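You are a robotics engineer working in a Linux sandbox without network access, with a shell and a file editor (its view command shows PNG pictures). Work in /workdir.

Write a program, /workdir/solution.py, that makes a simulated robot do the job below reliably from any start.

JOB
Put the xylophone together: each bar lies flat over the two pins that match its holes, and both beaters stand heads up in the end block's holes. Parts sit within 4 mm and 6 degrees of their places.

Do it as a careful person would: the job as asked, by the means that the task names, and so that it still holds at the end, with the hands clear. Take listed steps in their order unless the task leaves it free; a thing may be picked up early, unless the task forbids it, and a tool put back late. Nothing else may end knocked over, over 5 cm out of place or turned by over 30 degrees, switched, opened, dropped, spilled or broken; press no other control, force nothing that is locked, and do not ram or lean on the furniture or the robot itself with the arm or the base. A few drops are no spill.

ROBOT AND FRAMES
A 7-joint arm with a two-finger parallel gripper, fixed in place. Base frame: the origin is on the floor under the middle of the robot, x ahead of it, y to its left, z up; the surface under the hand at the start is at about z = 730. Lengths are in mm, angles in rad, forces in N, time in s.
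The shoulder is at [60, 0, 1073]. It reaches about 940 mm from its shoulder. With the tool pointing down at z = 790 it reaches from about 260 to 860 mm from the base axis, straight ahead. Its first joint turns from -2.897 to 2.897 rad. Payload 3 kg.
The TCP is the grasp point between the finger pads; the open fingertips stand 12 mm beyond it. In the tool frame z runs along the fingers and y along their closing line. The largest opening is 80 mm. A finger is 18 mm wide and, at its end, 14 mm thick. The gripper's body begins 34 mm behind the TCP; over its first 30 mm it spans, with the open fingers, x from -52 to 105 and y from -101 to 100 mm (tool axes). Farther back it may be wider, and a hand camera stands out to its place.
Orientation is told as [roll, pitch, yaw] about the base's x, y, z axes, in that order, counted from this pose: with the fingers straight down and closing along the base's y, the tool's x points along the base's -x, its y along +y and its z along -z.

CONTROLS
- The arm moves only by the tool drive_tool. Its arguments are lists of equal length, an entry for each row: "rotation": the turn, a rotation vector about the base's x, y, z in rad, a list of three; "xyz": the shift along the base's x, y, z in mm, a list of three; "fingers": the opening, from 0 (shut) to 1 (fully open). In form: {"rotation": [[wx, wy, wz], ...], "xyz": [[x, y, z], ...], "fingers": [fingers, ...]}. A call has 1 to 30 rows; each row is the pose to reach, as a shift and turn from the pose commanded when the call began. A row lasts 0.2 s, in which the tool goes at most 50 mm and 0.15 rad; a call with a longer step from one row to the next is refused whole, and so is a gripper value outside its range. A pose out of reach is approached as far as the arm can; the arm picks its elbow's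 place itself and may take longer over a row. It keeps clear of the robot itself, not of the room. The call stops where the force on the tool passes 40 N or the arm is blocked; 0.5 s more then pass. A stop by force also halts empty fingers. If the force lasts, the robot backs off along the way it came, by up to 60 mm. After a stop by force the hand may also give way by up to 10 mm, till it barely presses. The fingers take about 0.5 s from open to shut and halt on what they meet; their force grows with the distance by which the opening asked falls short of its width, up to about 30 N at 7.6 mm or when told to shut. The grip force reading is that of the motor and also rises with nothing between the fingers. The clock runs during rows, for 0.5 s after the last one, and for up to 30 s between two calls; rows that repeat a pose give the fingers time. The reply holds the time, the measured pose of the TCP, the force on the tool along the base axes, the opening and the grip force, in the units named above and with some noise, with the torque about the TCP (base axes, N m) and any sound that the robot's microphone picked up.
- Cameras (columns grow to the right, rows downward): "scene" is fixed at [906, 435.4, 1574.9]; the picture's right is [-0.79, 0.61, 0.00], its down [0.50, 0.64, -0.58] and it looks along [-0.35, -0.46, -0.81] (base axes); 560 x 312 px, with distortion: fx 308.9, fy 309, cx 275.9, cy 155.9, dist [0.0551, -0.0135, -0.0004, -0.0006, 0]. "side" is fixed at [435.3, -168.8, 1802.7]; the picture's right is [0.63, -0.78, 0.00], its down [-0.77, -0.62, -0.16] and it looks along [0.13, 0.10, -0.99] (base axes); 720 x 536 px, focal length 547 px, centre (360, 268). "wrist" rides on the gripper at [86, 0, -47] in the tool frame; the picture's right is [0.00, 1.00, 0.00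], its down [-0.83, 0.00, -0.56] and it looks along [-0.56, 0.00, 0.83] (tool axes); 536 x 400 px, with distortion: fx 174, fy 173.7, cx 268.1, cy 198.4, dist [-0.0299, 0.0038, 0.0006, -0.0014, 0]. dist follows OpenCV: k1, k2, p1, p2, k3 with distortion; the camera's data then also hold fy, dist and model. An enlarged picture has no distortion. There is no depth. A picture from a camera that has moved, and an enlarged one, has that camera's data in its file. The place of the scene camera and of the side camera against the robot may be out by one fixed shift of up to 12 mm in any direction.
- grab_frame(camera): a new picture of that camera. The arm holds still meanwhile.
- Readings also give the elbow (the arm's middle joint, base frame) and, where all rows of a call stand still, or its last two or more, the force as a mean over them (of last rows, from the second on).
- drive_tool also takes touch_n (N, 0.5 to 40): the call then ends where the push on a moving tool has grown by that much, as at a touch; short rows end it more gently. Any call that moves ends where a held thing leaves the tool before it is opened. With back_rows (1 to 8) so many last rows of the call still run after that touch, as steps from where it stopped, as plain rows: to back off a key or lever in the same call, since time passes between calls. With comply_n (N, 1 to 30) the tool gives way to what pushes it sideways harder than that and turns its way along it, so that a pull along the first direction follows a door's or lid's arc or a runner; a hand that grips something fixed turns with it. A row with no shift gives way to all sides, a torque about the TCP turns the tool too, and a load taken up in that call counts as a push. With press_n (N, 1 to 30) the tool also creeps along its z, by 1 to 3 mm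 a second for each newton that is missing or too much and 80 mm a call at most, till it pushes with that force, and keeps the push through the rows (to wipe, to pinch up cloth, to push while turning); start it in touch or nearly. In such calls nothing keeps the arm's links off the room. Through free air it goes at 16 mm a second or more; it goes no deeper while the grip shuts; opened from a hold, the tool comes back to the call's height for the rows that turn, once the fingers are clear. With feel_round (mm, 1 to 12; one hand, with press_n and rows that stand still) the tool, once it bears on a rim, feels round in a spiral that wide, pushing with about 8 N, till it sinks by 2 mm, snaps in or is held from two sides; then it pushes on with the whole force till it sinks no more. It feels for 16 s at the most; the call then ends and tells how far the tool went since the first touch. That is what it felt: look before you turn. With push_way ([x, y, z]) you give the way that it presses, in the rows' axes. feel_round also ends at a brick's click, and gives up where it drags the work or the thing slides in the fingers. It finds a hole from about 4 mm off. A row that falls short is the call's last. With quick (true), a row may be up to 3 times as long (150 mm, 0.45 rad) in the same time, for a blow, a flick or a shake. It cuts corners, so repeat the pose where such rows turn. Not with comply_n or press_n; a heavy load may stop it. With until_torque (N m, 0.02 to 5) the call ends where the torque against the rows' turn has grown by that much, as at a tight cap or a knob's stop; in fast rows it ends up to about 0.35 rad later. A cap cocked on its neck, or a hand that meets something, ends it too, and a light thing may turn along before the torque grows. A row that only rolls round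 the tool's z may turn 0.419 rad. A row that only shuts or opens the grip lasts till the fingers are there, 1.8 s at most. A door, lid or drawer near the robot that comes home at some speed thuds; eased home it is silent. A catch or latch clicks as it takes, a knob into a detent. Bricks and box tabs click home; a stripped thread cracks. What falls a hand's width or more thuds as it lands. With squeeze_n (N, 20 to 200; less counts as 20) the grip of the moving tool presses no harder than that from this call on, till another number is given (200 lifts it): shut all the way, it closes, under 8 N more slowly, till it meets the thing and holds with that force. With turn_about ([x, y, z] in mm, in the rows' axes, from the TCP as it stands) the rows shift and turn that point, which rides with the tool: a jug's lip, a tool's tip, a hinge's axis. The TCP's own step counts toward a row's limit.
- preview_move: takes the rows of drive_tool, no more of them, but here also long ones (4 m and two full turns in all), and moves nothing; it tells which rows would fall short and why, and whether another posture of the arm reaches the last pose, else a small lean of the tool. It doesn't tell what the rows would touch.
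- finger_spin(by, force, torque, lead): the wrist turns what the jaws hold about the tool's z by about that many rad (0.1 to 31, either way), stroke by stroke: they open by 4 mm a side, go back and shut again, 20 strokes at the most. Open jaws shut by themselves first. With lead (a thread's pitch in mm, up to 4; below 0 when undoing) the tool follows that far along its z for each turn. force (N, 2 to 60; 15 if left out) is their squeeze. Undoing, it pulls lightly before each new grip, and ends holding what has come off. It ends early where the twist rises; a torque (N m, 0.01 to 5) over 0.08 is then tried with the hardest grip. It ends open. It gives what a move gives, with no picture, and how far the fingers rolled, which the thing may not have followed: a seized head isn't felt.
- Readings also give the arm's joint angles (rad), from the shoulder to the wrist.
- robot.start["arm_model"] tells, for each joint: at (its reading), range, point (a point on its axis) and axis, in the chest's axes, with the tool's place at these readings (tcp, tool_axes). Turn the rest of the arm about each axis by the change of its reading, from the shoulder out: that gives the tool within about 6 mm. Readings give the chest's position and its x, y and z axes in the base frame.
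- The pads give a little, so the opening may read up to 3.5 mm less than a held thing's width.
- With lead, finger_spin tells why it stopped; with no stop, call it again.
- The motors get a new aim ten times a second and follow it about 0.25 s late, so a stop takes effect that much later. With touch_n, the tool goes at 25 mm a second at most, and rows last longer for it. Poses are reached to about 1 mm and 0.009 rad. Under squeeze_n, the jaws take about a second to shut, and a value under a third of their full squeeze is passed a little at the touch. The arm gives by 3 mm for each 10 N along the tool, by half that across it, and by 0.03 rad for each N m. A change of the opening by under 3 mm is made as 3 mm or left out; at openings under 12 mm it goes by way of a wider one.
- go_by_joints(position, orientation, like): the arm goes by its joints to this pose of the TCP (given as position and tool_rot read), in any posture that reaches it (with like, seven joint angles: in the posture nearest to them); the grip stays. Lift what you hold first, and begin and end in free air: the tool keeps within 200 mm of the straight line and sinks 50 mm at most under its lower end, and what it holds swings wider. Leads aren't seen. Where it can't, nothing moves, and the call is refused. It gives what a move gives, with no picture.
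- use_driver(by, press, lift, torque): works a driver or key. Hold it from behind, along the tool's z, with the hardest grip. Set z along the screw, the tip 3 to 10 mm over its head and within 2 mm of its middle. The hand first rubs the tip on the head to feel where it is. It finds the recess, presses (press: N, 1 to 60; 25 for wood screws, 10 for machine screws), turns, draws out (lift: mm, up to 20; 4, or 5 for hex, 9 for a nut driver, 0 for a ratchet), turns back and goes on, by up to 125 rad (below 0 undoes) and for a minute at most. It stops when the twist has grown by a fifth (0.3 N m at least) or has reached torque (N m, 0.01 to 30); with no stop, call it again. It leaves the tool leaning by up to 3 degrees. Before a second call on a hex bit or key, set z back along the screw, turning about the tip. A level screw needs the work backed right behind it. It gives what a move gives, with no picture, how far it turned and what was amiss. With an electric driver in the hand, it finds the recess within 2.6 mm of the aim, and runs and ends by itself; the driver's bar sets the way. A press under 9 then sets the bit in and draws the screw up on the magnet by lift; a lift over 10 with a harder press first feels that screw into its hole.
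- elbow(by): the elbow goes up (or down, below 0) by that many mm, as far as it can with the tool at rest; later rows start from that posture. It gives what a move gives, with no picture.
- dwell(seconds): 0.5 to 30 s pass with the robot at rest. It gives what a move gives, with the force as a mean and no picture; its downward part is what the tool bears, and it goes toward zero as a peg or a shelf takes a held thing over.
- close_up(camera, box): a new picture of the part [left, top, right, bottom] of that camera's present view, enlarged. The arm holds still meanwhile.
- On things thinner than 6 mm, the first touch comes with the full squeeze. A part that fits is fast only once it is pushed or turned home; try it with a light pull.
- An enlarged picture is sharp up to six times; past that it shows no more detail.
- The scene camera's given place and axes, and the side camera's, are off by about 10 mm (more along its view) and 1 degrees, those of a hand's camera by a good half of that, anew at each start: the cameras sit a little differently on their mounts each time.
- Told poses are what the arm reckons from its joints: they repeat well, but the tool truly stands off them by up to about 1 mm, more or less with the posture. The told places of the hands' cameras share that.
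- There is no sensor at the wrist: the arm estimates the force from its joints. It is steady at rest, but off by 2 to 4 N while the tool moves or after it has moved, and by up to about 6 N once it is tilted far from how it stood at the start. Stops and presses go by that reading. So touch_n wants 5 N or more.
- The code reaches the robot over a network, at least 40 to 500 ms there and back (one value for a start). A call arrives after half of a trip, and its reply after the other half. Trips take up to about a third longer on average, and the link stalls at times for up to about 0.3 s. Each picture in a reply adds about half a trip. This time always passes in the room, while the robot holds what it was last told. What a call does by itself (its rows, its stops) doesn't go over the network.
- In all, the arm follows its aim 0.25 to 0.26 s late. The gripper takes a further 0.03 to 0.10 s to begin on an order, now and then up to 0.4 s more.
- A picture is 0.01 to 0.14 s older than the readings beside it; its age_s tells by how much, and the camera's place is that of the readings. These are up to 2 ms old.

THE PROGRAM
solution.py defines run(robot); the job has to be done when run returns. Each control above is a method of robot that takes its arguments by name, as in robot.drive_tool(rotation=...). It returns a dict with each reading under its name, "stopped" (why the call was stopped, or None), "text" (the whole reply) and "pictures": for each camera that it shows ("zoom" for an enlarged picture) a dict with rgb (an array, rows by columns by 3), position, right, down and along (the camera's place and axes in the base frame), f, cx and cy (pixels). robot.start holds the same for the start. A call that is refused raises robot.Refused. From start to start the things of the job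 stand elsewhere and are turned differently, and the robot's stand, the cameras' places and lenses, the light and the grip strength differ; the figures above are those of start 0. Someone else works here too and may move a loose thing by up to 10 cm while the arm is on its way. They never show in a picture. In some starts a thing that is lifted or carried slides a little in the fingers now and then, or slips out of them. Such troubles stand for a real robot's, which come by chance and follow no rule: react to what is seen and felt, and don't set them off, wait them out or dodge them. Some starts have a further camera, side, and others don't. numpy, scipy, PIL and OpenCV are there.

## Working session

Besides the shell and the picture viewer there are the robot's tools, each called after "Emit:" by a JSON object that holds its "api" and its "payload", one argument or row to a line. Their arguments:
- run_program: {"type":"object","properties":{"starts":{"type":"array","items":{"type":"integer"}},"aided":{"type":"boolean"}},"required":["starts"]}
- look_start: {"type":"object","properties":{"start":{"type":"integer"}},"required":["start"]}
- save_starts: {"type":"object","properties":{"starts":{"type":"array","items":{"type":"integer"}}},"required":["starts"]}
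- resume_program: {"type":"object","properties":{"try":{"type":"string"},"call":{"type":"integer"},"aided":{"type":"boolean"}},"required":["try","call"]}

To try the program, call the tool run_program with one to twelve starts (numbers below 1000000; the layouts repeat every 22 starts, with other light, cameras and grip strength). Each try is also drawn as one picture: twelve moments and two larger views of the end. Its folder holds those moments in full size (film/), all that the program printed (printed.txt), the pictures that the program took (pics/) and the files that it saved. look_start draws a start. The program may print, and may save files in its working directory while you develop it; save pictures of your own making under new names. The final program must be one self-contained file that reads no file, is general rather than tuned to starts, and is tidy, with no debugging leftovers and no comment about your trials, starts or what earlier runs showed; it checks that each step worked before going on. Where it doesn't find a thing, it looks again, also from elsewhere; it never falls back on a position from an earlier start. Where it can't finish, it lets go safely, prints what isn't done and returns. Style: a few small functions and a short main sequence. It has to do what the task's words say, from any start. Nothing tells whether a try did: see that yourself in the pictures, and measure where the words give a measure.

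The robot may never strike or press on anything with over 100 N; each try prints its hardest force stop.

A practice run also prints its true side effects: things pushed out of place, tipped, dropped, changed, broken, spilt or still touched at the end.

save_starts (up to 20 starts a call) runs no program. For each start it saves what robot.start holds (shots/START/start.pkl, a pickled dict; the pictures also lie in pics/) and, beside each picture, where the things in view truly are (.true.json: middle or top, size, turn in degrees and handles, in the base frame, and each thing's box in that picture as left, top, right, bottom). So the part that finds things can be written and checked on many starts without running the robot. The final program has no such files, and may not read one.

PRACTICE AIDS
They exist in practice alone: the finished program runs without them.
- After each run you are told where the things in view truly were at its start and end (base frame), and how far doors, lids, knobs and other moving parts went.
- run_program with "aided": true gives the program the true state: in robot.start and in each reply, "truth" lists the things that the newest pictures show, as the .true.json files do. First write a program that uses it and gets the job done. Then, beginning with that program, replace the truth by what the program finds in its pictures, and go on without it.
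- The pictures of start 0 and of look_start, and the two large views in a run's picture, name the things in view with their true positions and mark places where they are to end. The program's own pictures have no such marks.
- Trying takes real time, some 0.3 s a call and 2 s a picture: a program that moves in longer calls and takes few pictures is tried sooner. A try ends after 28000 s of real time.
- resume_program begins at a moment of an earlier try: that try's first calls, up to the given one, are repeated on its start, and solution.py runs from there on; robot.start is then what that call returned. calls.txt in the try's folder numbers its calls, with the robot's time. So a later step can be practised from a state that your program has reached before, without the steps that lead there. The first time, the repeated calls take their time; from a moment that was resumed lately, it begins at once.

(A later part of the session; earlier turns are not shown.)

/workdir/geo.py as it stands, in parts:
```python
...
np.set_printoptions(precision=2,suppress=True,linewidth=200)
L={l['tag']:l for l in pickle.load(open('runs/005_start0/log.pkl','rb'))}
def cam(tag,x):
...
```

View /workdir/m.png

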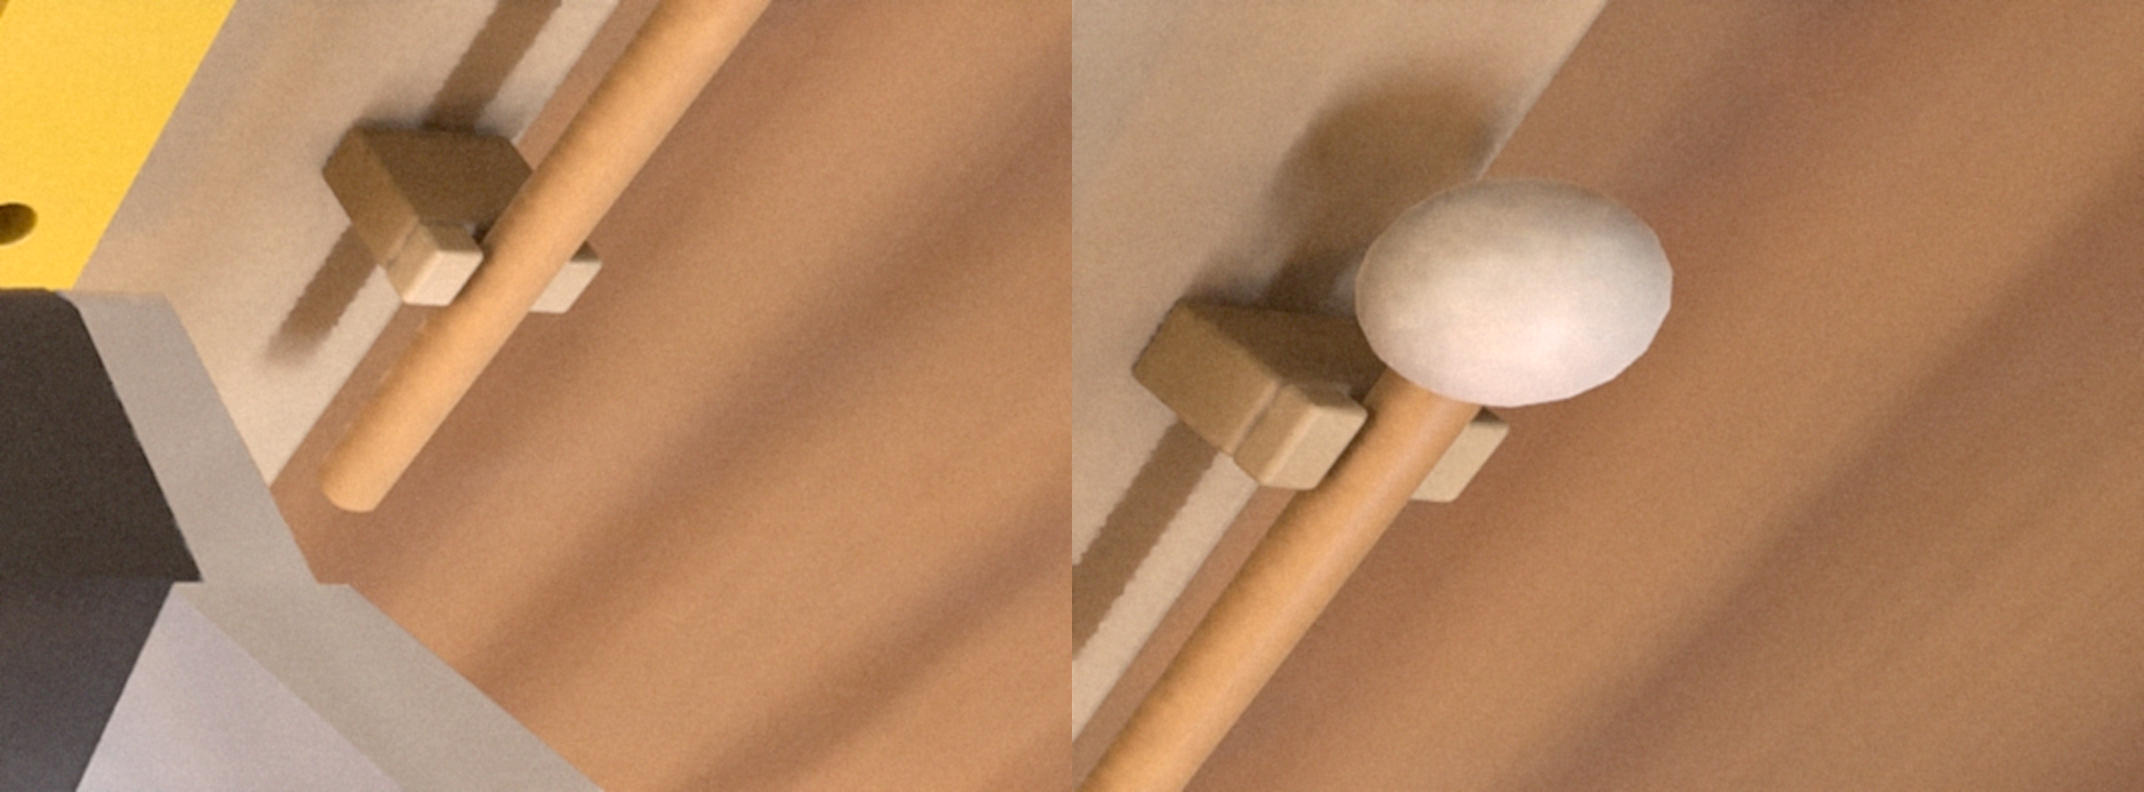

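```bash
cd /workdir; cat > devlib.py <<'E'
import numpy as np, pickle, cv2
from scipy.spatial.transform import Rotation as Ro
DOWN=np.diag([-1.,1,-1])
def turn(w): return Ro.from_rotvec(w).as_matrix()
def attitude(yaw,lean=(0,0)): return turn([lean[0],lean[1],0])@turn([0,0,yaw])@DOWN
def split(p,R):
    a=R[:,2]; ax=np.array([a[1],-a[0],0]); s=np.linalg.norm(ax)
    lean=ax/max(s,1e-9)*np.arctan2(s,-a[2]); F=turn(-lean)@R@DOWN
    mid=np.arctan2(p[1],p[0]-60)+np.pi/4
    return np.r_[p,mid+(np.arctan2(F[1,0],F[0,0])-mid+np.pi)%(2*np.pi)-np.pi,lean[:2]]
class Arm:
    def __init__(s,robot): s.robot=robot; s.r=robot.start; s.f=1.; s.log=[]
    @property
    def p(s): return np.array(s.r['position'])
    @property
    def R(s): return Ro.from_euler('xyz',s.r['tool_rot']).as_matrix()@DOWN
    def go(s,p=None,R=None,f=None,step=40,**kw):
        p=s.p if p is None else np.array(p,float); R=s.R if R is None else R
        if f is not None: s.f=f
        a,b=split(s.p,s.R),split(p,R)
        n=int(max(np.linalg.norm(b[:3]-a[:3])/step,(abs(b[3]-a[3])+np.linalg.norm(b[4:]-a[4:]))/.13))+1
        ks=list(np.arange(1,n+1)/n)+[1]
        for i in range(0,len(ks),20):
            q=[a+(b-a)*k for k in ks[i:i+20]]
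            s.r=s.robot.drive_tool(rotation=[Ro.from_matrix(attitude(x[3],x[4:])@s.R.T).as_rotvec().tolist() for x in q],xyz=[(x[:3]-s.p).tolist() for x in q],fingers=[s.f]*len(q),**kw)
            if s.r['stopped'] or 'out of reach' in s.r['text']: print('!!',s.r['text']); return False
        return True
    def fine(s,p,R):
        for i in range(3):
            s.go(p,R); e=np.linalg.norm(s.p-p); w=Ro.from_matrix(R@s.R.T).magnitude()
            print('  fine',i,np.round(s.p-p,1),round(w,4))
            if e<.3 and w<.004: break
    def grip(s,f,**kw):
        s.f=f; s.r=s.robot.drive_tool(rotation=[[0,0,0]]*3,xyz=[[0,0,0]]*3,fingers=[f]*3,**kw); s.say('grip')
    def say(s,t): print(t,*[s.r[k] for k in ('time','position','tool_rot','contact_force','gripper_width','gripper_force','joint angles','stopped')])
    def pic(s,box,tag,camera='wrist'):
        r=s.robot.close_up(camera=camera,box=box)
        s.log.append(dict(tag=tag,pic=r['pictures']['zoom'],truth=r.get('truth'),state={k:v for k,v in s.r.items() if k!='pictures'}))
        pickle.dump(s.log,open('log.pkl','wb'))
    def zoom(s,P,size,tag):
        C=s.p+s.R@[85.6,.8,-47]; A=s.R@np.array([[0,1,0],[-.827,0,-.562],[-.562,0,.827]]).T
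        q=A.T@(np.array(P)-C); u=268+174*q[0]/q[2]; v=198+174*q[1]/q[2]
        h=np.clip(size/2*174/q[2],34,199); w=h*1.34
        u=np.clip(u,w,536-w); v=np.clip(v,h,400-h)
        s.pic([int(u-w),int(v-h),int(u+w),int(v+h)],tag)
E
cat devlib.py > solution.py; cat >> solution.py <<'E'
def run(robot):
    A=Arm(robot); H=np.pi/2
    A.go([560,0,900],attitude(0)); A.pic([140,235,220,305],'padL'); A.pic([300,235,380,305],'padR')
    for name,src,k in (('red',[597,215],7),('orange',[662,-375],6)):
        R=attitude(-H if src[1]>0 else H)
        A.go([*src,850],R,f=.55); A.zoom([*src,762],170,name+'0')
        A.fine(np.r_[src,780.],R); A.fine(np.r_[src,765.],R)
        A.grip(0); A.pic([0,0,536,400],name+'1')
        A.go([*src,835],R); A.say('lift')
        y=-201.5+37*k; R=attitude(0)
        A.go([677,y,835],R); A.fine(np.array([677.3,y,826]),R); A.pic([70,70,466,366],name+'2')
        A.go([677.3,y,797],R,step=4,touch_n=6); A.say('down'); A.pic([70,70,466,366],name+'3')
        A.grip(.4); A.pic([70,70,466,366],name+'4')
        A.go([677,y,850],R); A.zoom([677,y,795],170,name+'5')
    A.go([600,0,900],attitude(0),f=.25)
    src=np.array([793,200,762.]); R=attitude(-H,(0,-.1))
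    A.go(src-R[:,2]*80,R); A.zoom(src,170,'bt0'); A.fine(src-R[:,2]*25,R); A.fine(src-R[:,2]*1,R); A.grip(0); A.pic([0,0,536,400],'bt1')
    A.go(A.p+[0,0,40]); A.go([700,100,900],attitude(-H)); A.pic([70,70,466,366],'bt2')
    R=attitude(-H,(H,0)); A.go([705,-237,920],R); A.say('up'); A.pic([0,0,536,400],'bt3')
    A.fine(np.array([705.2,-237,862]),R); A.pic([170,250,370,400],'bt4'); A.pic([300,150,500,300],'bt5','side');A.pic([150,60,290,170],'bt6','scene')
    A.go(A.p-[0,0,45],R,step=3,touch_n=6); A.say('in'); A.pic([170,250,370,400],'bt7')
    A.grip(.3); A.go(A.p+[0,-50,0]); A.pic([0,0,536,400],'bt8')
E
cat > vlog.py <<'E'
import pickle,numpy as np,cv2,sys
L=pickle.load(open(sys.argv[1]+'/log.pkl','rb'))
sub=[l for l in L if len(sys.argv)<3 or any(l['tag'].startswith(t) for t in sys.argv[2:])]
M=np.zeros((400*((len(sub)+3)//4),536*4,3),np.uint8)
for i,l in enumerate(sub):
    im=l['pic']['rgb'].copy(); k=min(536/im.shape[1],400/im.shape[0]); im=cv2.resize(im,None,fx=k,fy=k); cv2.putText(im,l['tag'],(5,20),0,.7,(255,255,0),2)
    M[i//4*400:i//4*400+im.shape[0],i%4*536:i%4*536+im.shape[1]]=im
cv2.imwrite('m.png',M[...,::-1])
E
```

```text
(no output)
```

Emit:
{"api": "run_program", "payload": {
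  "starts": [0],
  "aided": true
}}

```text
start 0: the program ran to its end; ended at 81 s after 74 calls; force stops 0; side effects: none; picture: runs/006_start0/film.png
truly, at the start (base frame, mm): red xylophone bar middle [597.0, 215.0, 755.0], turned -90.0 degrees; orange xylophone bar middle [662.0, -375.0, 755.0], turned -90.0 degrees; yellow xylophone bar middle [727.0, 215.0, 755.0], turned -90.0 degrees; green xylophone bar middle [532.0, -375.0, 755.0], turned -90.0 degrees; teal xylophone bar middle [727.0, -375.0, 755.0], turned -90.0 degrees; blue xylophone bar middle [532.0, 215.0, 755.0], turned -90.0 degrees; purple xylophone bar middle [597.0, -375.0, 755.0], turned -90.0 degrees; pink xylophone bar middle [662.0, 215.0, 755.0], turned -90.0 degrees; xylophone beater middle [793.0, 205.0, 762.0], turned 0.0 degrees; xylophone beater middle [793.0, -365.0, 762.0], turned 180.0 degrees; xylophone frame middle [677.0, -80.0, 774.0], turned -90.0 degrees; plywood board middle [657.0, -80.0, 746.0], turned -90.0 degrees
truly, at the end (base frame, mm): red xylophone bar middle [676.0, 59.0, 788.0], turned 0.0 degrees; orange xylophone bar middle [676.0, 20.0, 788.0], turned 180.0 degrees; yellow xylophone bar middle [727.0, 215.0, 755.0], turned -90.0 degrees; green xylophone bar middle [532.0, -375.0, 755.0], turned -90.0 degrees; teal xylophone bar middle [727.0, -375.0, 755.0], turned -90.0 degrees; blue xylophone bar middle [532.0, 215.0, 755.0], turned -90.0 degrees; purple xylophone bar middle [597.0, -375.0, 755.0], turned -90.0 degrees; pink xylophone bar middle [662.0, 215.0, 755.0], turned -90.0 degrees; xylophone beater middle [747.0, -152.0, 767.0], turned -19.0 degrees; xylophone beater middle [793.0, -365.0, 762.0], turned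 180.0 degrees; xylophone frame middle [677.0, -80.0, 774.0], turned -90.0 degrees; plywood board middle [657.0, -80.0, 746.0], turned -90.0 degrees; red t-shirt middle [969.0, -367.0, 761.0], its own corners (two of the hem, then the upper outer ends) [[946.0, -396.0, 731.0], [954.0, -332.0, 731.0], [945.0, -280.0, 731.0], [1007.0, -406.0, 731.0]], the middle of its top edge [981.0, -345.0, 788.0], 20% lying open
ct_force: [0.3, -0.2, -0.5]
moment: [-0.25, 0.06, -0.09]
gripper_width: 6.7
gripper_force: 30.1
joint angles: [-0.77, 1.527, 0.485, 0.443, 0.808, 2.08, 1.152]
elbow: [316.0, -193.7, 1014.2]
out of reach, approached as far as the arm can: row 1 (row 1: the arm is stretched; short by 23.0 mm and 0.017 rad)
joints allow a turn about the tool's z of: [0.873, -4.887]
chest position: [-0.1, -0.1, 1073.1]
chest axes: [[1.0, 0.0, 0.0], [0.0, 1.0, 0.0], [0.0, 0.0, 1.0]]
  fine 1 [-3.7 10.  46.7] 0.0328
!! time: 76.1
position: [700.7, -227.3, 907.6]
tool_rot: [0.022, 1.538, -1.546]
contact_force: [0.3, -0.7, -0.6]
moment: [-0.21, 0.0, -0.06]
gripper_width: 6.7
gripper_force: 30.0
joint angles: [-0.773, 1.529, 0.49, 0.442, 0.803, 2.08, 1.15]
elbow: [315.0, -195.2, 1013.0]
out of reach, approached as far as the arm can: row 1 (row 1: the arm is stretched; short by 23.0 mm and 0.017 rad)
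joints allow a turn about the tool's z of: [0.873, -4.887]
chest position: [-0.1, -0.1, 1073.1]
chest axes: [[1.0, 0.0, 0.0], [0.0, 1.0, 0.0], [0.0, 0.0, 1.0]]
  fine 2 [-4.5  9.7 45.6] 0.0329
!! time: 78.7
position: [699.2, -226.7, 894.5]
tool_rot: [-0.174, 1.541, -1.747]
contact_force: [-1.6, -1.7, 0.9]
moment: [-0.36, 0.02, -0.26]
gripper_width: 6.7
gripper_force: 29.5
joint angles: [-0.794, 1.562, 0.59, 0.442, 0.702, 2.059, 1.155]
elbow: [315.0, -194.1, 1007.2]
out of reach, approached as far as the arm can: row 6 (row 6: joint 2 at its end (1 is at the shoulder); short by 4.0 mm and 0.0 rad)
joints allow a turn about the tool's z of: [0.873, -4.887]
chest position: [-0.2, -0.1, 1073.1]
chest axes: [[1.0, 0.0001, 0.0001], [-0.0001, 1.0, 0.0001], [-0.0001, -0.0001, 1.0]]
in 78.7 [699.2, -226.7, 894.5] [-0.174, 1.541, -1.747] [-1.6, -1.7, 0.9] 6.7 29.5 [-0.794, 1.562, 0.59, 0.442, 0.702, 2.059, 1.155] None
grip 80.3 [698.9, -225.7, 893.8] [-0.213, 1.543, -1.784] [-0.7, 0.0, -0.1] 23.8 0.0 [-0.791, 1.571, 0.593, 0.428, 0.702, 2.065, 1.161] None
!! time: 81.2
position: [698.2, -226.4, 893.9]
tool_rot: [-0.209, 1.543, -1.778]
contact_force: [0.1, 0.3, -1.5]
moment: [-0.26, 0.12, -0.12]
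gripper_width: 23.8
gripper_force: 0.0
joint angles: [-0.799, 1.555, 0.592, 0.456, 0.696, 2.056, 1.15]
elbow: [313.9, -194.9, 1008.9]
out of reach, approached as far as the arm can: row 1 (row 1: the arm is stretched; short by 24.0 mm and 0.0 rad)
joints allow a turn about the tool's z of: [0.873, -4.887]
chest position: [-0.1, -0.1, 1073.1]
chest axes: [[1.0, 0.0, 0.0], [0.0, 1.0, 0.0], [0.0, 0.0, 1.0]]
```

```bash
cd /workdir; grep -E "^(grip|lift|down|up|in|  fine|out of|!!)" runs/006_start0/printed.txt | grep -v gripper_ | cut -c1-170 | head -48; python3 vlog.py runs/006_start0 pad red orange bt0 bt1 bt2 bt3
```

```text
  fine 0 [-0.2  0.1 -0.5] 0.0027
  fine 1 [ 0.1 -0.2  0.1] 0.0088
  fine 2 [ 0.1 -0.1  0. ] 0.0027
  fine 0 [ 0.2  0.3 -0.1] 0.0089
  fine 1 [ 0.3  0.5 -0.1] 0.0075
  fine 2 [-0.3 -0.2 -0.1] 0.0027
grip 14.0 [596.4, 214.5, 765.1] [-0.002, 0.0, -1.569] [1.0, 0.7, 0.4] 24.1 30.0 [0.609, 0.632, -0.208, 2.072, 0.278, 0.466, 1.758] None
lift 15.4 [597.3, 214.6, 835.2] [-0.002, 0.0, -1.569] [0.1, -1.0, -0.9] 24.1 29.7 [0.653, 0.475, -0.267, 2.107, 0.22, 0.588, 1.798] None
  fine 0 [ 0.2 -0.5  0.3] 0.0076
  fine 1 [ 0.2  0.7 -0.2] 0.0099
  fine 2 [-0.4 -0.1 -0.5] 0.0076
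down 24.6 [677.0, 57.2, 797.9] [0.0, -0.003, -0.002] [0.7, -0.6, -0.5] 24.1 29.2 [0.101, 0.625, -0.009, 1.937, 0.01, 0.576, 0.087] None
grip 26.2 [677.1, 57.1, 797.7] [-0.007, 0.002, -0.002] [1.3, 0.3, 1.7] 32.2 0.1 [0.108, 0.627, -0.014, 1.932, 0.003, 0.585, 0.094] None
  fine 0 [ 0.2  0.6 -0.5] 0.0073
  fine 1 [-0.5 -0.2  0.9] 0.004
  fine 2 [ 0.1  0.  -0.7] 0.0064
  fine 0 [ 0.5 -0.2  0.3] 0.003
  fine 1 [ 0.4 -0.2  0.2] 0.003
  fine 2 [-0.3  0.9 -0.7] 0.0073
grip 39.5 [661.8, -374.3, 764.6] [0.005, 0.004, 1.571] [0.7, -0.6, 0.8] 24.1 30.6 [-0.684, 0.927, 0.155, 1.478, -0.19, 0.754, -2.021] None
lift 40.9 [661.9, -375.2, 835.5] [0.002, -0.003, 1.571] [0.5, 0.4, 0.1] 24.1 30.0 [-0.705, 0.792, 0.182, 1.52, -0.169, 0.846, -2.037] None
  fine 0 [ 0.   1.  -0.2] 0.0036
  fine 1 [-0.1 -0.4 -0.2] 0.0036
  fine 2 [-0.1 -0.3  0.3] 0.0081
!! time: 49.7
down 49.7 [677.2, 20.2, 808.4] [0.0, 0.002, -0.003] [-0.1, -0.6, 1.4] 24.1 29.9 [0.086, 0.6, -0.052, 1.946, 0.052, 0.599, 0.002] stopped in row 7: the force on the tool c
grip 51.1 [677.1, 20.2, 808.4] [0.0, 0.002, -0.003] [0.2, -0.9, 0.9] 32.2 0.0 [0.086, 0.6, -0.052, 1.946, 0.054, 0.599, 0.002] None
  fine 0 [-0.1 -1.  -0.7] 0.0058
  fine 1 [-0.2  0.6  0.4] 0.0055
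  fine 2 [ 0.3 -0.1  0.6] 0.003
  fine 0 [-0.3 -0.3 -1.1] 0.0042
  fine 1 [-0.3  0.   0.8] 0.004
  fine 2 [ 0.7  0.2 -0.3] 0.007
grip 65.6 [793.4, 200.2, 762.7] [0.101, -0.005, -1.567] [-0.6, -1.2, -0.5] 6.7 30.2 [0.443, 1.065, -0.237, 1.265, 0.251, 0.745, 1.724] None
!! time: 72.9
out of reach, approached as far as the arm can: row 13 (row 13: the arm is stretched; short by 10.0 mm and 0.035 rad)
up 72.9 [703.6, -227.5, 920.1] [-0.016, 1.53, -1.583] [1.1, -0.3, -0.7] 6.7 30.6 [-0.775, 1.478, 0.459, 0.497, 0.831, 2.068, 1.145] None
!! time: 74.5
out of reach, approached as far as the arm can: row 1 (row 1: the arm is stretched; short by 20.0 mm and 0.017 rad)
  fine 0 [-3.5  9.9 48. ] 0.0409
!! time: 75.3
out of reach, approached as far as the arm can: row 1 (row 1: the arm is stretched; short by 23.0 mm and 0.017 rad)
  fine 1 [-3.7 10.  46.7] 0.0328
!! time: 76.1
out of reach, approached as far as the arm can: row 1 (row 1: the arm is stretched; short by 23.0 mm and 0.017 rad)
  fine 2 [-4.5  9.7 45.6] 0.0329
!! time: 78.7
out of reach, approached as far as the arm can: row 6 (row 6: joint 2 at its end (1 is at the shoulder); short by 4.0 mm and 0.0 rad)
```

View /workdir/m.png

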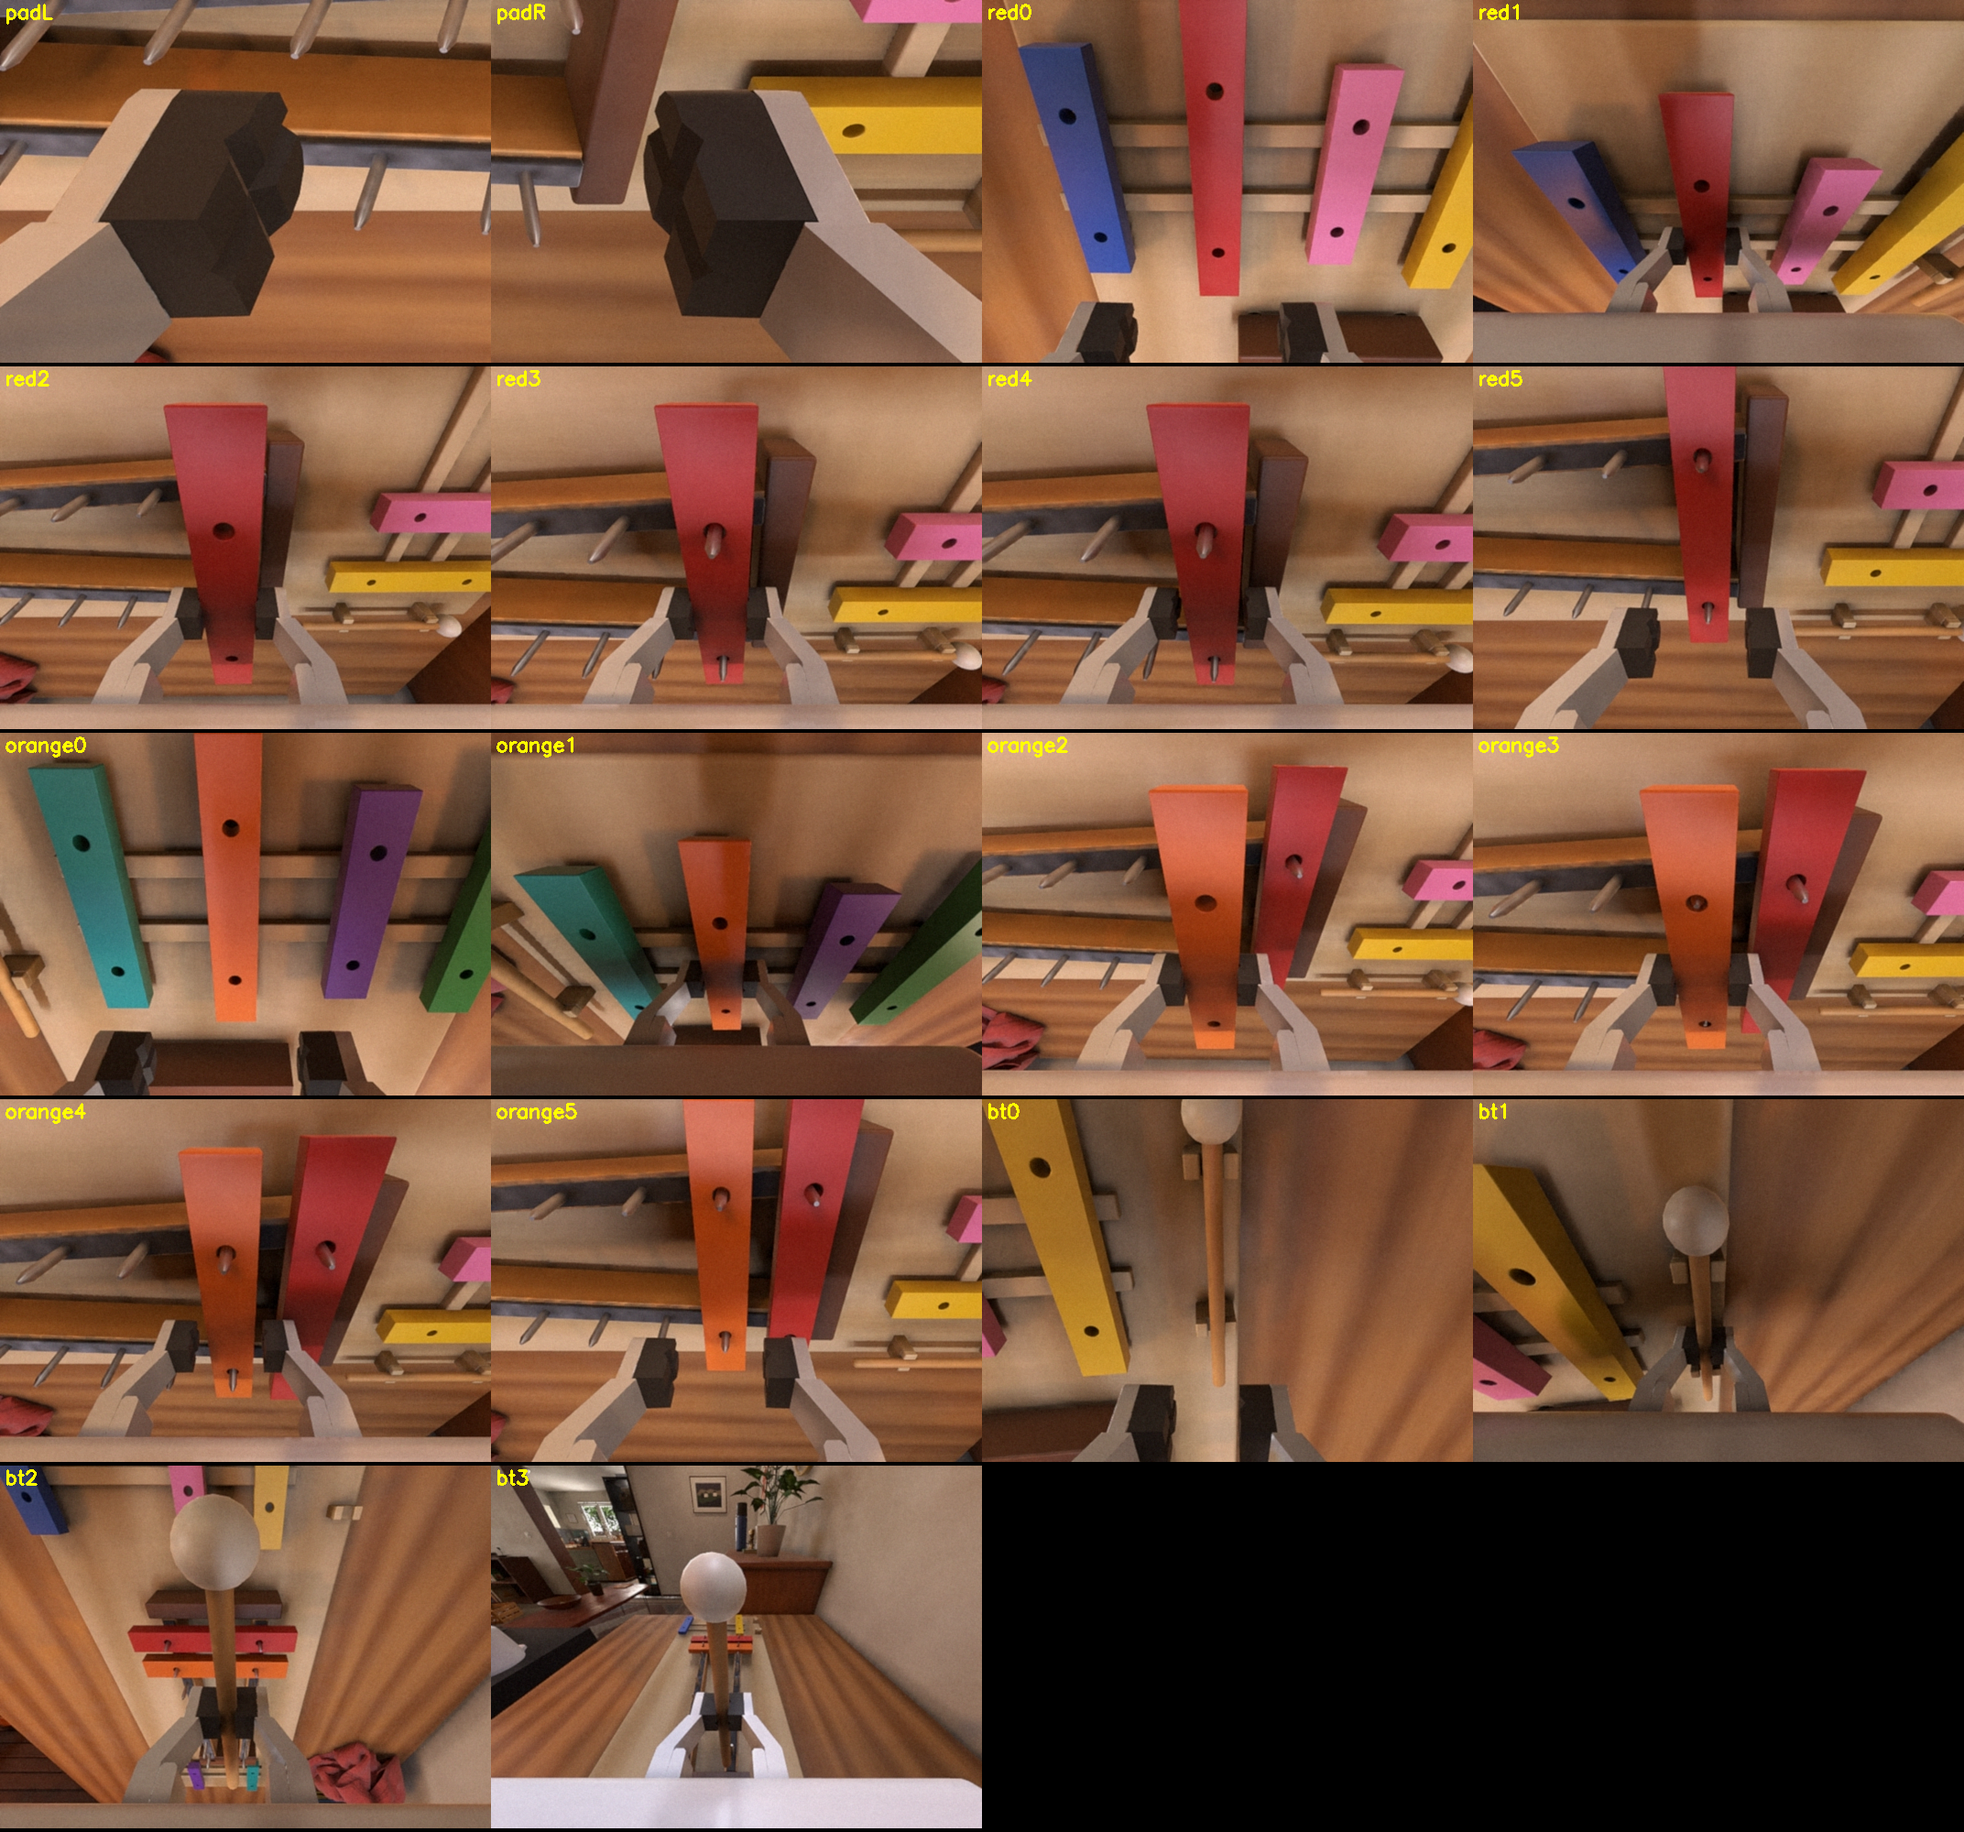

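```bash
cd /workdir; python3 - <<'E'
s=open('devlib.py').read()
s=s.replace("s.f=1.; s.log=[]","s.f=1.; s.log=[]; s.ap,s.aR=s.p,s.R")
s=s.replace("p=s.p if p is None else np.array(p,float); R=s.R if R is None else R","p=s.ap if p is None else np.array(p,float); R=s.aR if R is None else R")
s=s.replace("a,b=split(s.p,s.R),split(p,R)","a,b=split(s.ap,s.aR),split(p,R)")
s=s.replace("@s.R.T).as_rotvec().tolist() for x in q],xyz=[(x[:3]-s.p)","@s.aR.T).as_rotvec().tolist() for x in q],xyz=[(x[:3]-s.ap)")
s=s.replace("print('!!',s.r['text']); return False","print('!!',s.r['stopped'],s.r.get('out of reach, approached as far as the arm can')); s.ap,s.aR=s.p,s.R; return False\n            s.ap,s.aR=q[-1][:3],attitude(q[-1][3],q[-1][4:]); e=Ro.from_matrix(s.R@s.aR.T).as_rotvec(); print('   err',np.round(s.p-s.ap,1),np.round(e*1000)); s.ap=s.ap+.3*(s.p-s.ap); s.aR=turn(.3*e)@s.aR")
open('devlib.py','w').write(s)
E
cat devlib.py > solution.py; cat >> solution.py <<'E'
def run(robot):
    A=Arm(robot); H=np.pi/2
    A.go([600,0,900],attitude(0),f=.25)
    src=np.array([793,212,762.]); R=attitude(-H,(0,-.1))
    A.go(src-R[:,2]*80,R); A.go(src-R[:,2]*25,R); A.go(src-R[:,2]*1,R); A.grip(0)
    A.go(A.ap+[0,0,40]); A.go([640,0,900],attitude(-H)); A.pic([70,70,466,366],'bt2')
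    R=turn([0,0,-np.radians(35)])@attitude(-H,(H,0)); A.go([640,-237,920],R); A.say('up')
    hole=np.array([705.2,-237,0]); z0=780+86
    A.go(hole+[0,0,z0+8],R); A.pic([170,250,370,400],'bt4'); A.pic([420,220,540,310],'bt5','side'); A.pic([150,60,290,170],'bt6','scene')
    for off in ([0,0,0],[1,0,0],[0,1,0],[-1,0,0],[0,-1,0],[2.5,0,0]):
        A.go(hole+off+[0,0,z0+8],R); A.go(hole+off+[0,0,z0-45],R,step=3,touch_n=6); A.say('in %s'%off)
        A.go(A.ap+[0,0,z0+8-A.ap[2]],step=10)
    A.go(hole+[2.5,0,z0+2],R)
    A.r=robot.drive_tool(rotation=[[0,0,0]]*3,xyz=[[0,0,0]]*3,fingers=[0]*3,press_n=6,feel_round=4,push_way=[0,0,-1]); print(A.r['text']); A.ap,A.aR=A.p,A.R
    A.pic([70,70,466,400],'bt7');A.pic([420,220,540,310],'bt7s','side'); A.pic([150,60,290,170],'bt7c','scene')
    A.grip(.3); A.go(A.p-R[:,2]*50); A.pic([0,0,536,400],'bt8')
E
```

```text
(no output)
```

Emit:
{"api": "run_program", "payload": {
  "starts": [0],
  "aided": true
}}

```text
start 0: the program ran to its end; ended at 70 s after 39 calls; force stops 0; side effects: none; picture: runs/007_start0/film.png
truly, at the start (base frame, mm): red xylophone bar middle [597.0, 215.0, 755.0], turned -90.0 degrees; orange xylophone bar middle [662.0, -375.0, 755.0], turned -90.0 degrees; yellow xylophone bar middle [727.0, 215.0, 755.0], turned -90.0 degrees; green xylophone bar middle [532.0, -375.0, 755.0], turned -90.0 degrees; teal xylophone bar middle [727.0, -375.0, 755.0], turned -90.0 degrees; blue xylophone bar middle [532.0, 215.0, 755.0], turned -90.0 degrees; purple xylophone bar middle [597.0, -375.0, 755.0], turned -90.0 degrees; pink xylophone bar middle [662.0, 215.0, 755.0], turned -90.0 degrees; xylophone beater middle [793.0, 205.0, 762.0], turned 0.0 degrees; xylophone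 beater middle [793.0, -365.0, 762.0], turned 180.0 degrees; xylophone frame middle [677.0, -80.0, 774.0], turned -90.0 degrees; plywood board middle [657.0, -80.0, 746.0], turned -90.0 degrees
truly, at the end (base frame, mm): red xylophone bar middle [597.0, 215.0, 755.0], turned -90.0 degrees; orange xylophone bar middle [662.0, -375.0, 755.0], turned -90.0 degrees; yellow xylophone bar middle [727.0, 215.0, 755.0], turned -90.0 degrees; green xylophone bar middle [532.0, -375.0, 755.0], turned -90.0 degrees; teal xylophone bar middle [727.0, -375.0, 755.0], turned -90.0 degrees; blue xylophone bar middle [532.0, 215.0, 755.0], turned -90.0 degrees; purple xylophone bar middle [597.0, -375.0, 755.0], turned -90.0 degrees; pink xylophone bar middle [662.0, 215.0, 755.0], turned -90.0 degrees; xylophone beater middle [700.0, -237.0, 830.0], turned -98.0 degrees; xylophone beater middle [793.0, -365.0, 762.0], turned 180.0 degrees; xylophone frame middle [676.0, -80.0, 774.0], turned -90.0 degrees; plywood board middle [657.0, -80.0, 746.0], turned -90.0 degrees; red t-shirt middle [969.0, -367.0, 761.0], its own corners (two of the hem, then the upper outer ends) [[946.0, -396.0, 731.0], [954.0, -332.0, 731.0], [945.0, -280.0, 731.0], [1007.0, -406.0, 731.0]], the middle of its top edge [981.0, -345.0, 788.0], 20% lying open; folded blue t-shirt middle [936.0, -612.0, 761.0], turned -90.0 degrees; folded yellow t-shirt middle [938.0, -617.0, 740.0], turned -91.0 degrees
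truly, parts that move: top right linen drawer slides from 0 (shut) to 304 (open) mm: 0 at the start, 0 to 0 on the way, 0 at the end
e row's line, as far along as the tool got
   err [-0.2 -0.3  0.2] [ 0. -0. -1.]
   err [-0.5  0.   0. ] [-0. -0. -2.]
!! stopped in row 15: the force on the tool changed by as much as was asked; the commanded pose now lies on the row's line, as far along as the tool got None
in [-1, 0, 0] 42.8 [704.8, -236.5, 837.2] [-1.681, 1.571, 2.419] [0.8, 0.2, -1.7] 6.7 30.0 [-0.562, 1.04, -0.134, 1.459, 1.627, 1.674, 0.649] stopped in row 15: the force on the tool changed by as much as was asked; the commanded pose now lies on the row's line, as far along as the tool got
   err [-0.7 -0.9  0. ] [ 0. -0.  0.]
   err [-0.4  0.  -0.2] [-0. -0. -2.]
!! stopped in row 15: the force on the tool changed by as much as was asked; the commanded pose now lies on the row's line, as far along as the tool got None
in [0, -1, 0] 49.2 [704.8, -237.9, 837.0] [-1.56, 1.569, 2.54] [-0.4, 1.1, -0.4] 7.0 29.7 [-0.572, 1.04, -0.12, 1.456, 1.616, 1.667, 0.653] stopped in row 15: the force on the tool changed by as much as was asked; the commanded pose now lies on the row's line, as far along as the tool got
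   err [-0.4 -0.2 -0.1] [-1. -2. -0.]
   err [-0.2 -0.5 -0.1] [-0. -0. -2.]
!! stopped in row 5: the force on the tool changed by as much as was asked; the commanded pose now lies on the row's line, as far along as the tool got None
in [2.5, 0, 0] 53.5 [707.8, -237.0, 866.1] [-1.48, 1.571, 2.62] [0.3, -0.1, -1.0] 7.0 30.6 [-0.574, 0.976, -0.113, 1.494, 1.609, 1.66, 0.677] stopped in row 5: the force on the tool changed by as much as was asked; the commanded pose now lies on the row's line, as far along as the tool got
   err [ 0.  -0.2 -0.2] [ 0. -0.  0.]
   err [0.1 0.  0.1] [-0. -0. -2.]
time: 66.8
position: [703.4, -236.3, 836.0]
tool_rot: [2.314, 1.565, 0.133]
contact_force: [1.5, -1.0, -1.7]
mean force: [0.49, -0.37, 2.65]
moment: [0.02, 0.07, 0.05]
gripper_width: 6.7
gripper_force: 28.9
joint angles: [-0.593, 1.038, -0.094, 1.461, 1.597, 1.656, 0.641]
elbow: [315.9, -181.9, 1163.0]
joints allow a turn about the tool's z of: [1.396, -4.189]
the tool went since the first touch: [-4.6, 0.9, -29.7]
chest position: [-0.1, -0.1, 1073.1]
chest axes: [[1.0, 0.0, 0.0], [0.0, 1.0, 0.0], [0.0, 0.0, 1.0]]
stopped in row 3: it sank and bears again, or is held from two sides; the commanded pose is now the measured one
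grip 68.9 [703.4, -236.3, 836.0] [2.204, 1.567, 0.023] [1.3, -1.0, -2.6] 23.8 0.0 [-0.593, 1.038, -0.094, 1.461, 1.597, 1.656, 0.641] None
   err [-0.2 -0.6  0.6] [-1.  2. -1.]
```

```bash
cd /workdir; grep -E "^(in|up|   err)" runs/007_start0/printed.txt | cut -c1-110 | head -24; python3 vlog.py runs/007_start0
```

```text
   err [0.3 0.6 0.2] [ 0.  0. -2.]
   err [-0.7  0.1 -0.2] [-0.  2.  2.]
   err [ 0.1 -0.4  0.2] [-0.  2.  2.]
   err [-0.1  0.   0.2] [-0.  2.  4.]
   err [ 0.1  0.1 -0.1] [ 0. -1.  3.]
   err [ 0.5 -0.1 -0.2] [-2. -2. -0.]
   err [-0.1 -0.6  0.6] [-0. -0. -2.]
up 17.2 [639.9, -237.6, 920.6] [-2.176, 1.571, 1.924] [0.9, -2.3, -1.1] 6.7 29.9 [-0.541, 0.742, -0.227, 1.787
   err [-0.6  0.2  0.1] [-0. -0. -2.]
   err [-0.2  0.4 -0.3] [-0. -0. -2.]
in [0, 0, 0] 23.8 [705.9, -236.9, 837.3] [-1.313, 1.571, 2.787] [-0.1, 0.6, -1.3] 6.7 30.0 [-0.529, 1.045, -0.
   err [-0.7  0.1  0.1] [ 0. -0. -1.]
   err [-1.   0.1 -0.1] [-0. -0. -2.]
in [1, 0, 0] 30.1 [706.2, -237.0, 837.3] [-1.237, 1.571, 2.862] [-1.2, -0.5, -3.5] 6.7 30.1 [-0.539, 1.045, -0
   err [-0.2 -0.1  0.3] [-0.  0.  1.]
   err [ 0.  -0.4 -0.1] [-0. -0.  6.]
in [0, 1, 0] 36.4 [705.4, -235.8, 837.2] [-1.428, 1.571, 2.681] [-0.4, 1.5, -1.6] 6.7 30.1 [-0.55, 1.045, -0.1
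   err [-0.2 -0.3  0.2] [ 0. -0. -1.]
   err [-0.5  0.   0. ] [-0. -0. -2.]
in [-1, 0, 0] 42.8 [704.8, -236.5, 837.2] [-1.681, 1.571, 2.419] [0.8, 0.2, -1.7] 6.7 30.0 [-0.562, 1.04, -0.1
   err [-0.7 -0.9  0. ] [ 0. -0.  0.]
   err [-0.4  0.  -0.2] [-0. -0. -2.]
in [0, -1, 0] 49.2 [704.8, -237.9, 837.0] [-1.56, 1.569, 2.54] [-0.4, 1.1, -0.4] 7.0 29.7 [-0.572, 1.04, -0.12
   err [-0.4 -0.2 -0.1] [-1. -2. -0.]
```

View /workdir/m.png

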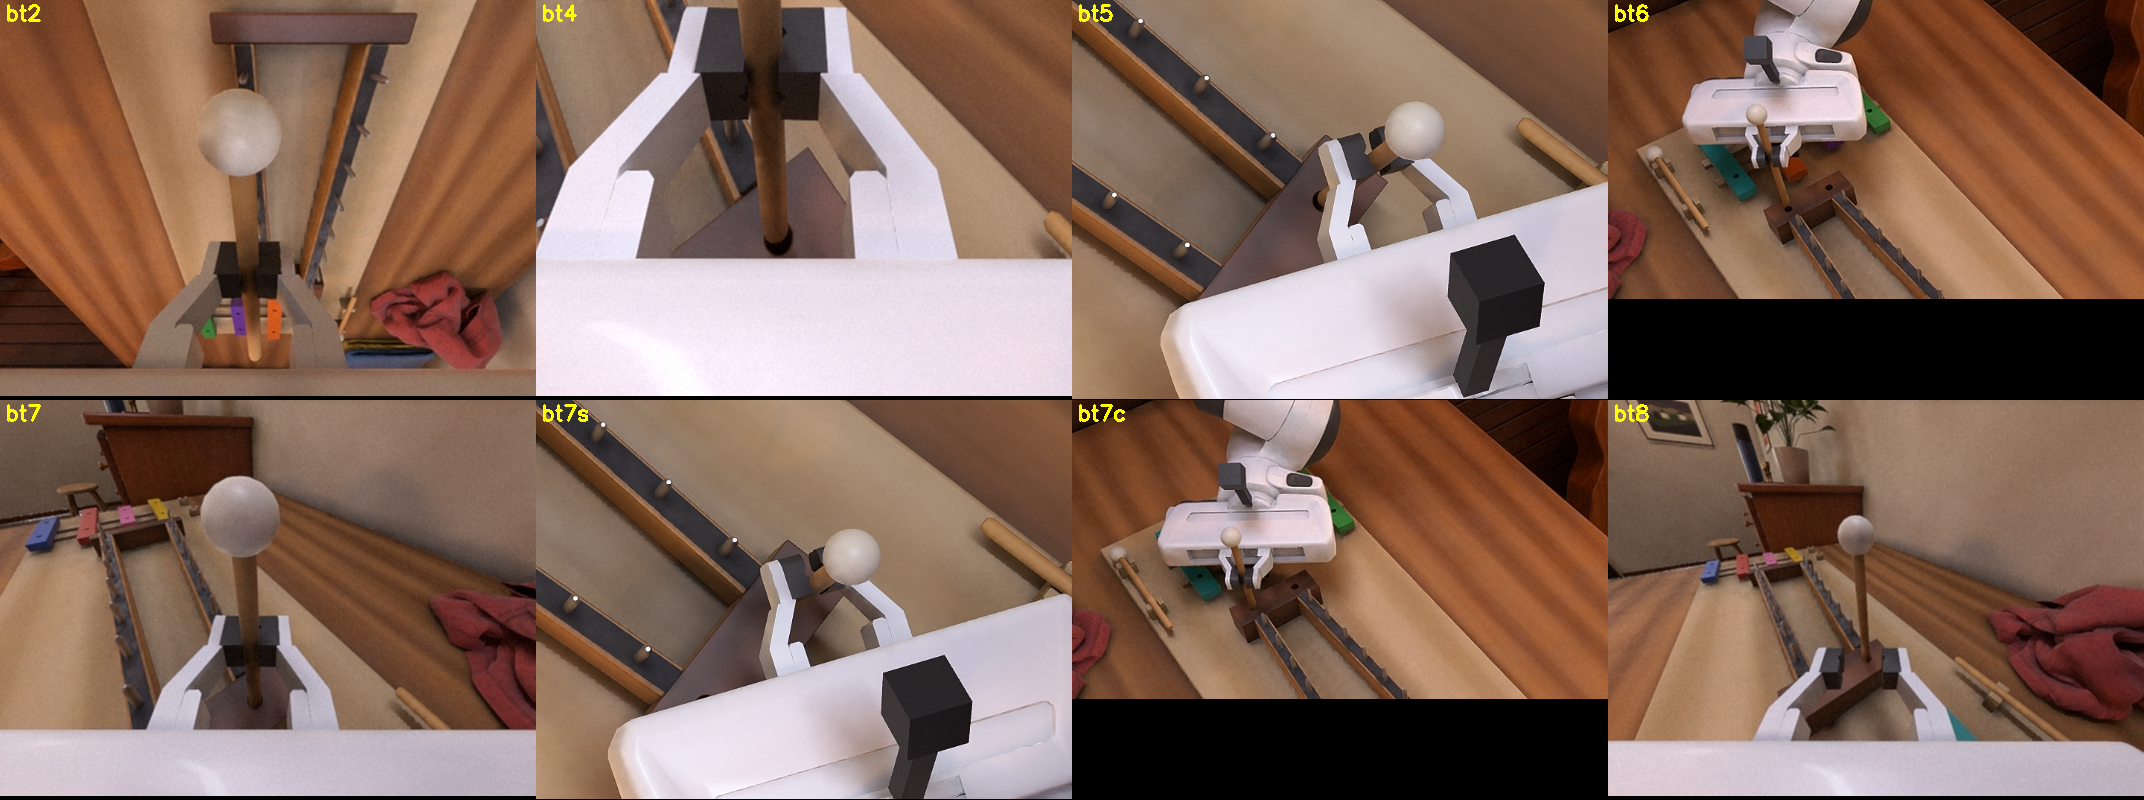

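```bash
cd /workdir; python3 - <<'E'
import json,cv2,numpy as np,collections
D=collections.defaultdict(list)
for s in range(22):
  for cam in ('wrist','side','scene'):
    im=cv2.imread(f'shots/{s}/pics/000_{cam}.png')[...,::-1]
    for t in json.load(open(f'shots/{s}/pics/000_{cam}.true.json'))['things']:
        if 'bar' in t['name']:
            b=t['box']; 
            if min(b[0],b[1])<=1 or b[2]>=im.shape[1]-1 or b[3]>=im.shape[0]-1: continue
            u,v=(b[0]+b[2])//2,(b[1]+b[3])//2
            c=np.median(im[v-1:v+2,u-1:u+2].reshape(-1,3),0)
            D[t['name'].split()[0],cam].append(cv2.cvtColor(np.float32([[c]])/255,cv2.COLOR_RGB2HSV)[0,0])
np.set_printoptions(precision=2,suppress=True,linewidth=200)
for k in sorted(D):
    a=np.array(D[k]); h=a[:,0]
    if k[0] in('red','orange'): h=(h+180)%360-180
    print(k,len(a),np.percentile(h,[0,10,50,90,100]).round(),np.percentile(a[:,1],[0,10,50,90]),np.percentile(a[:,2],[0,50,100]))
E
```

```text
Traceback (most recent call last):
  File "<stdin>", line 8, in <module>
KeyError: 'box'
```

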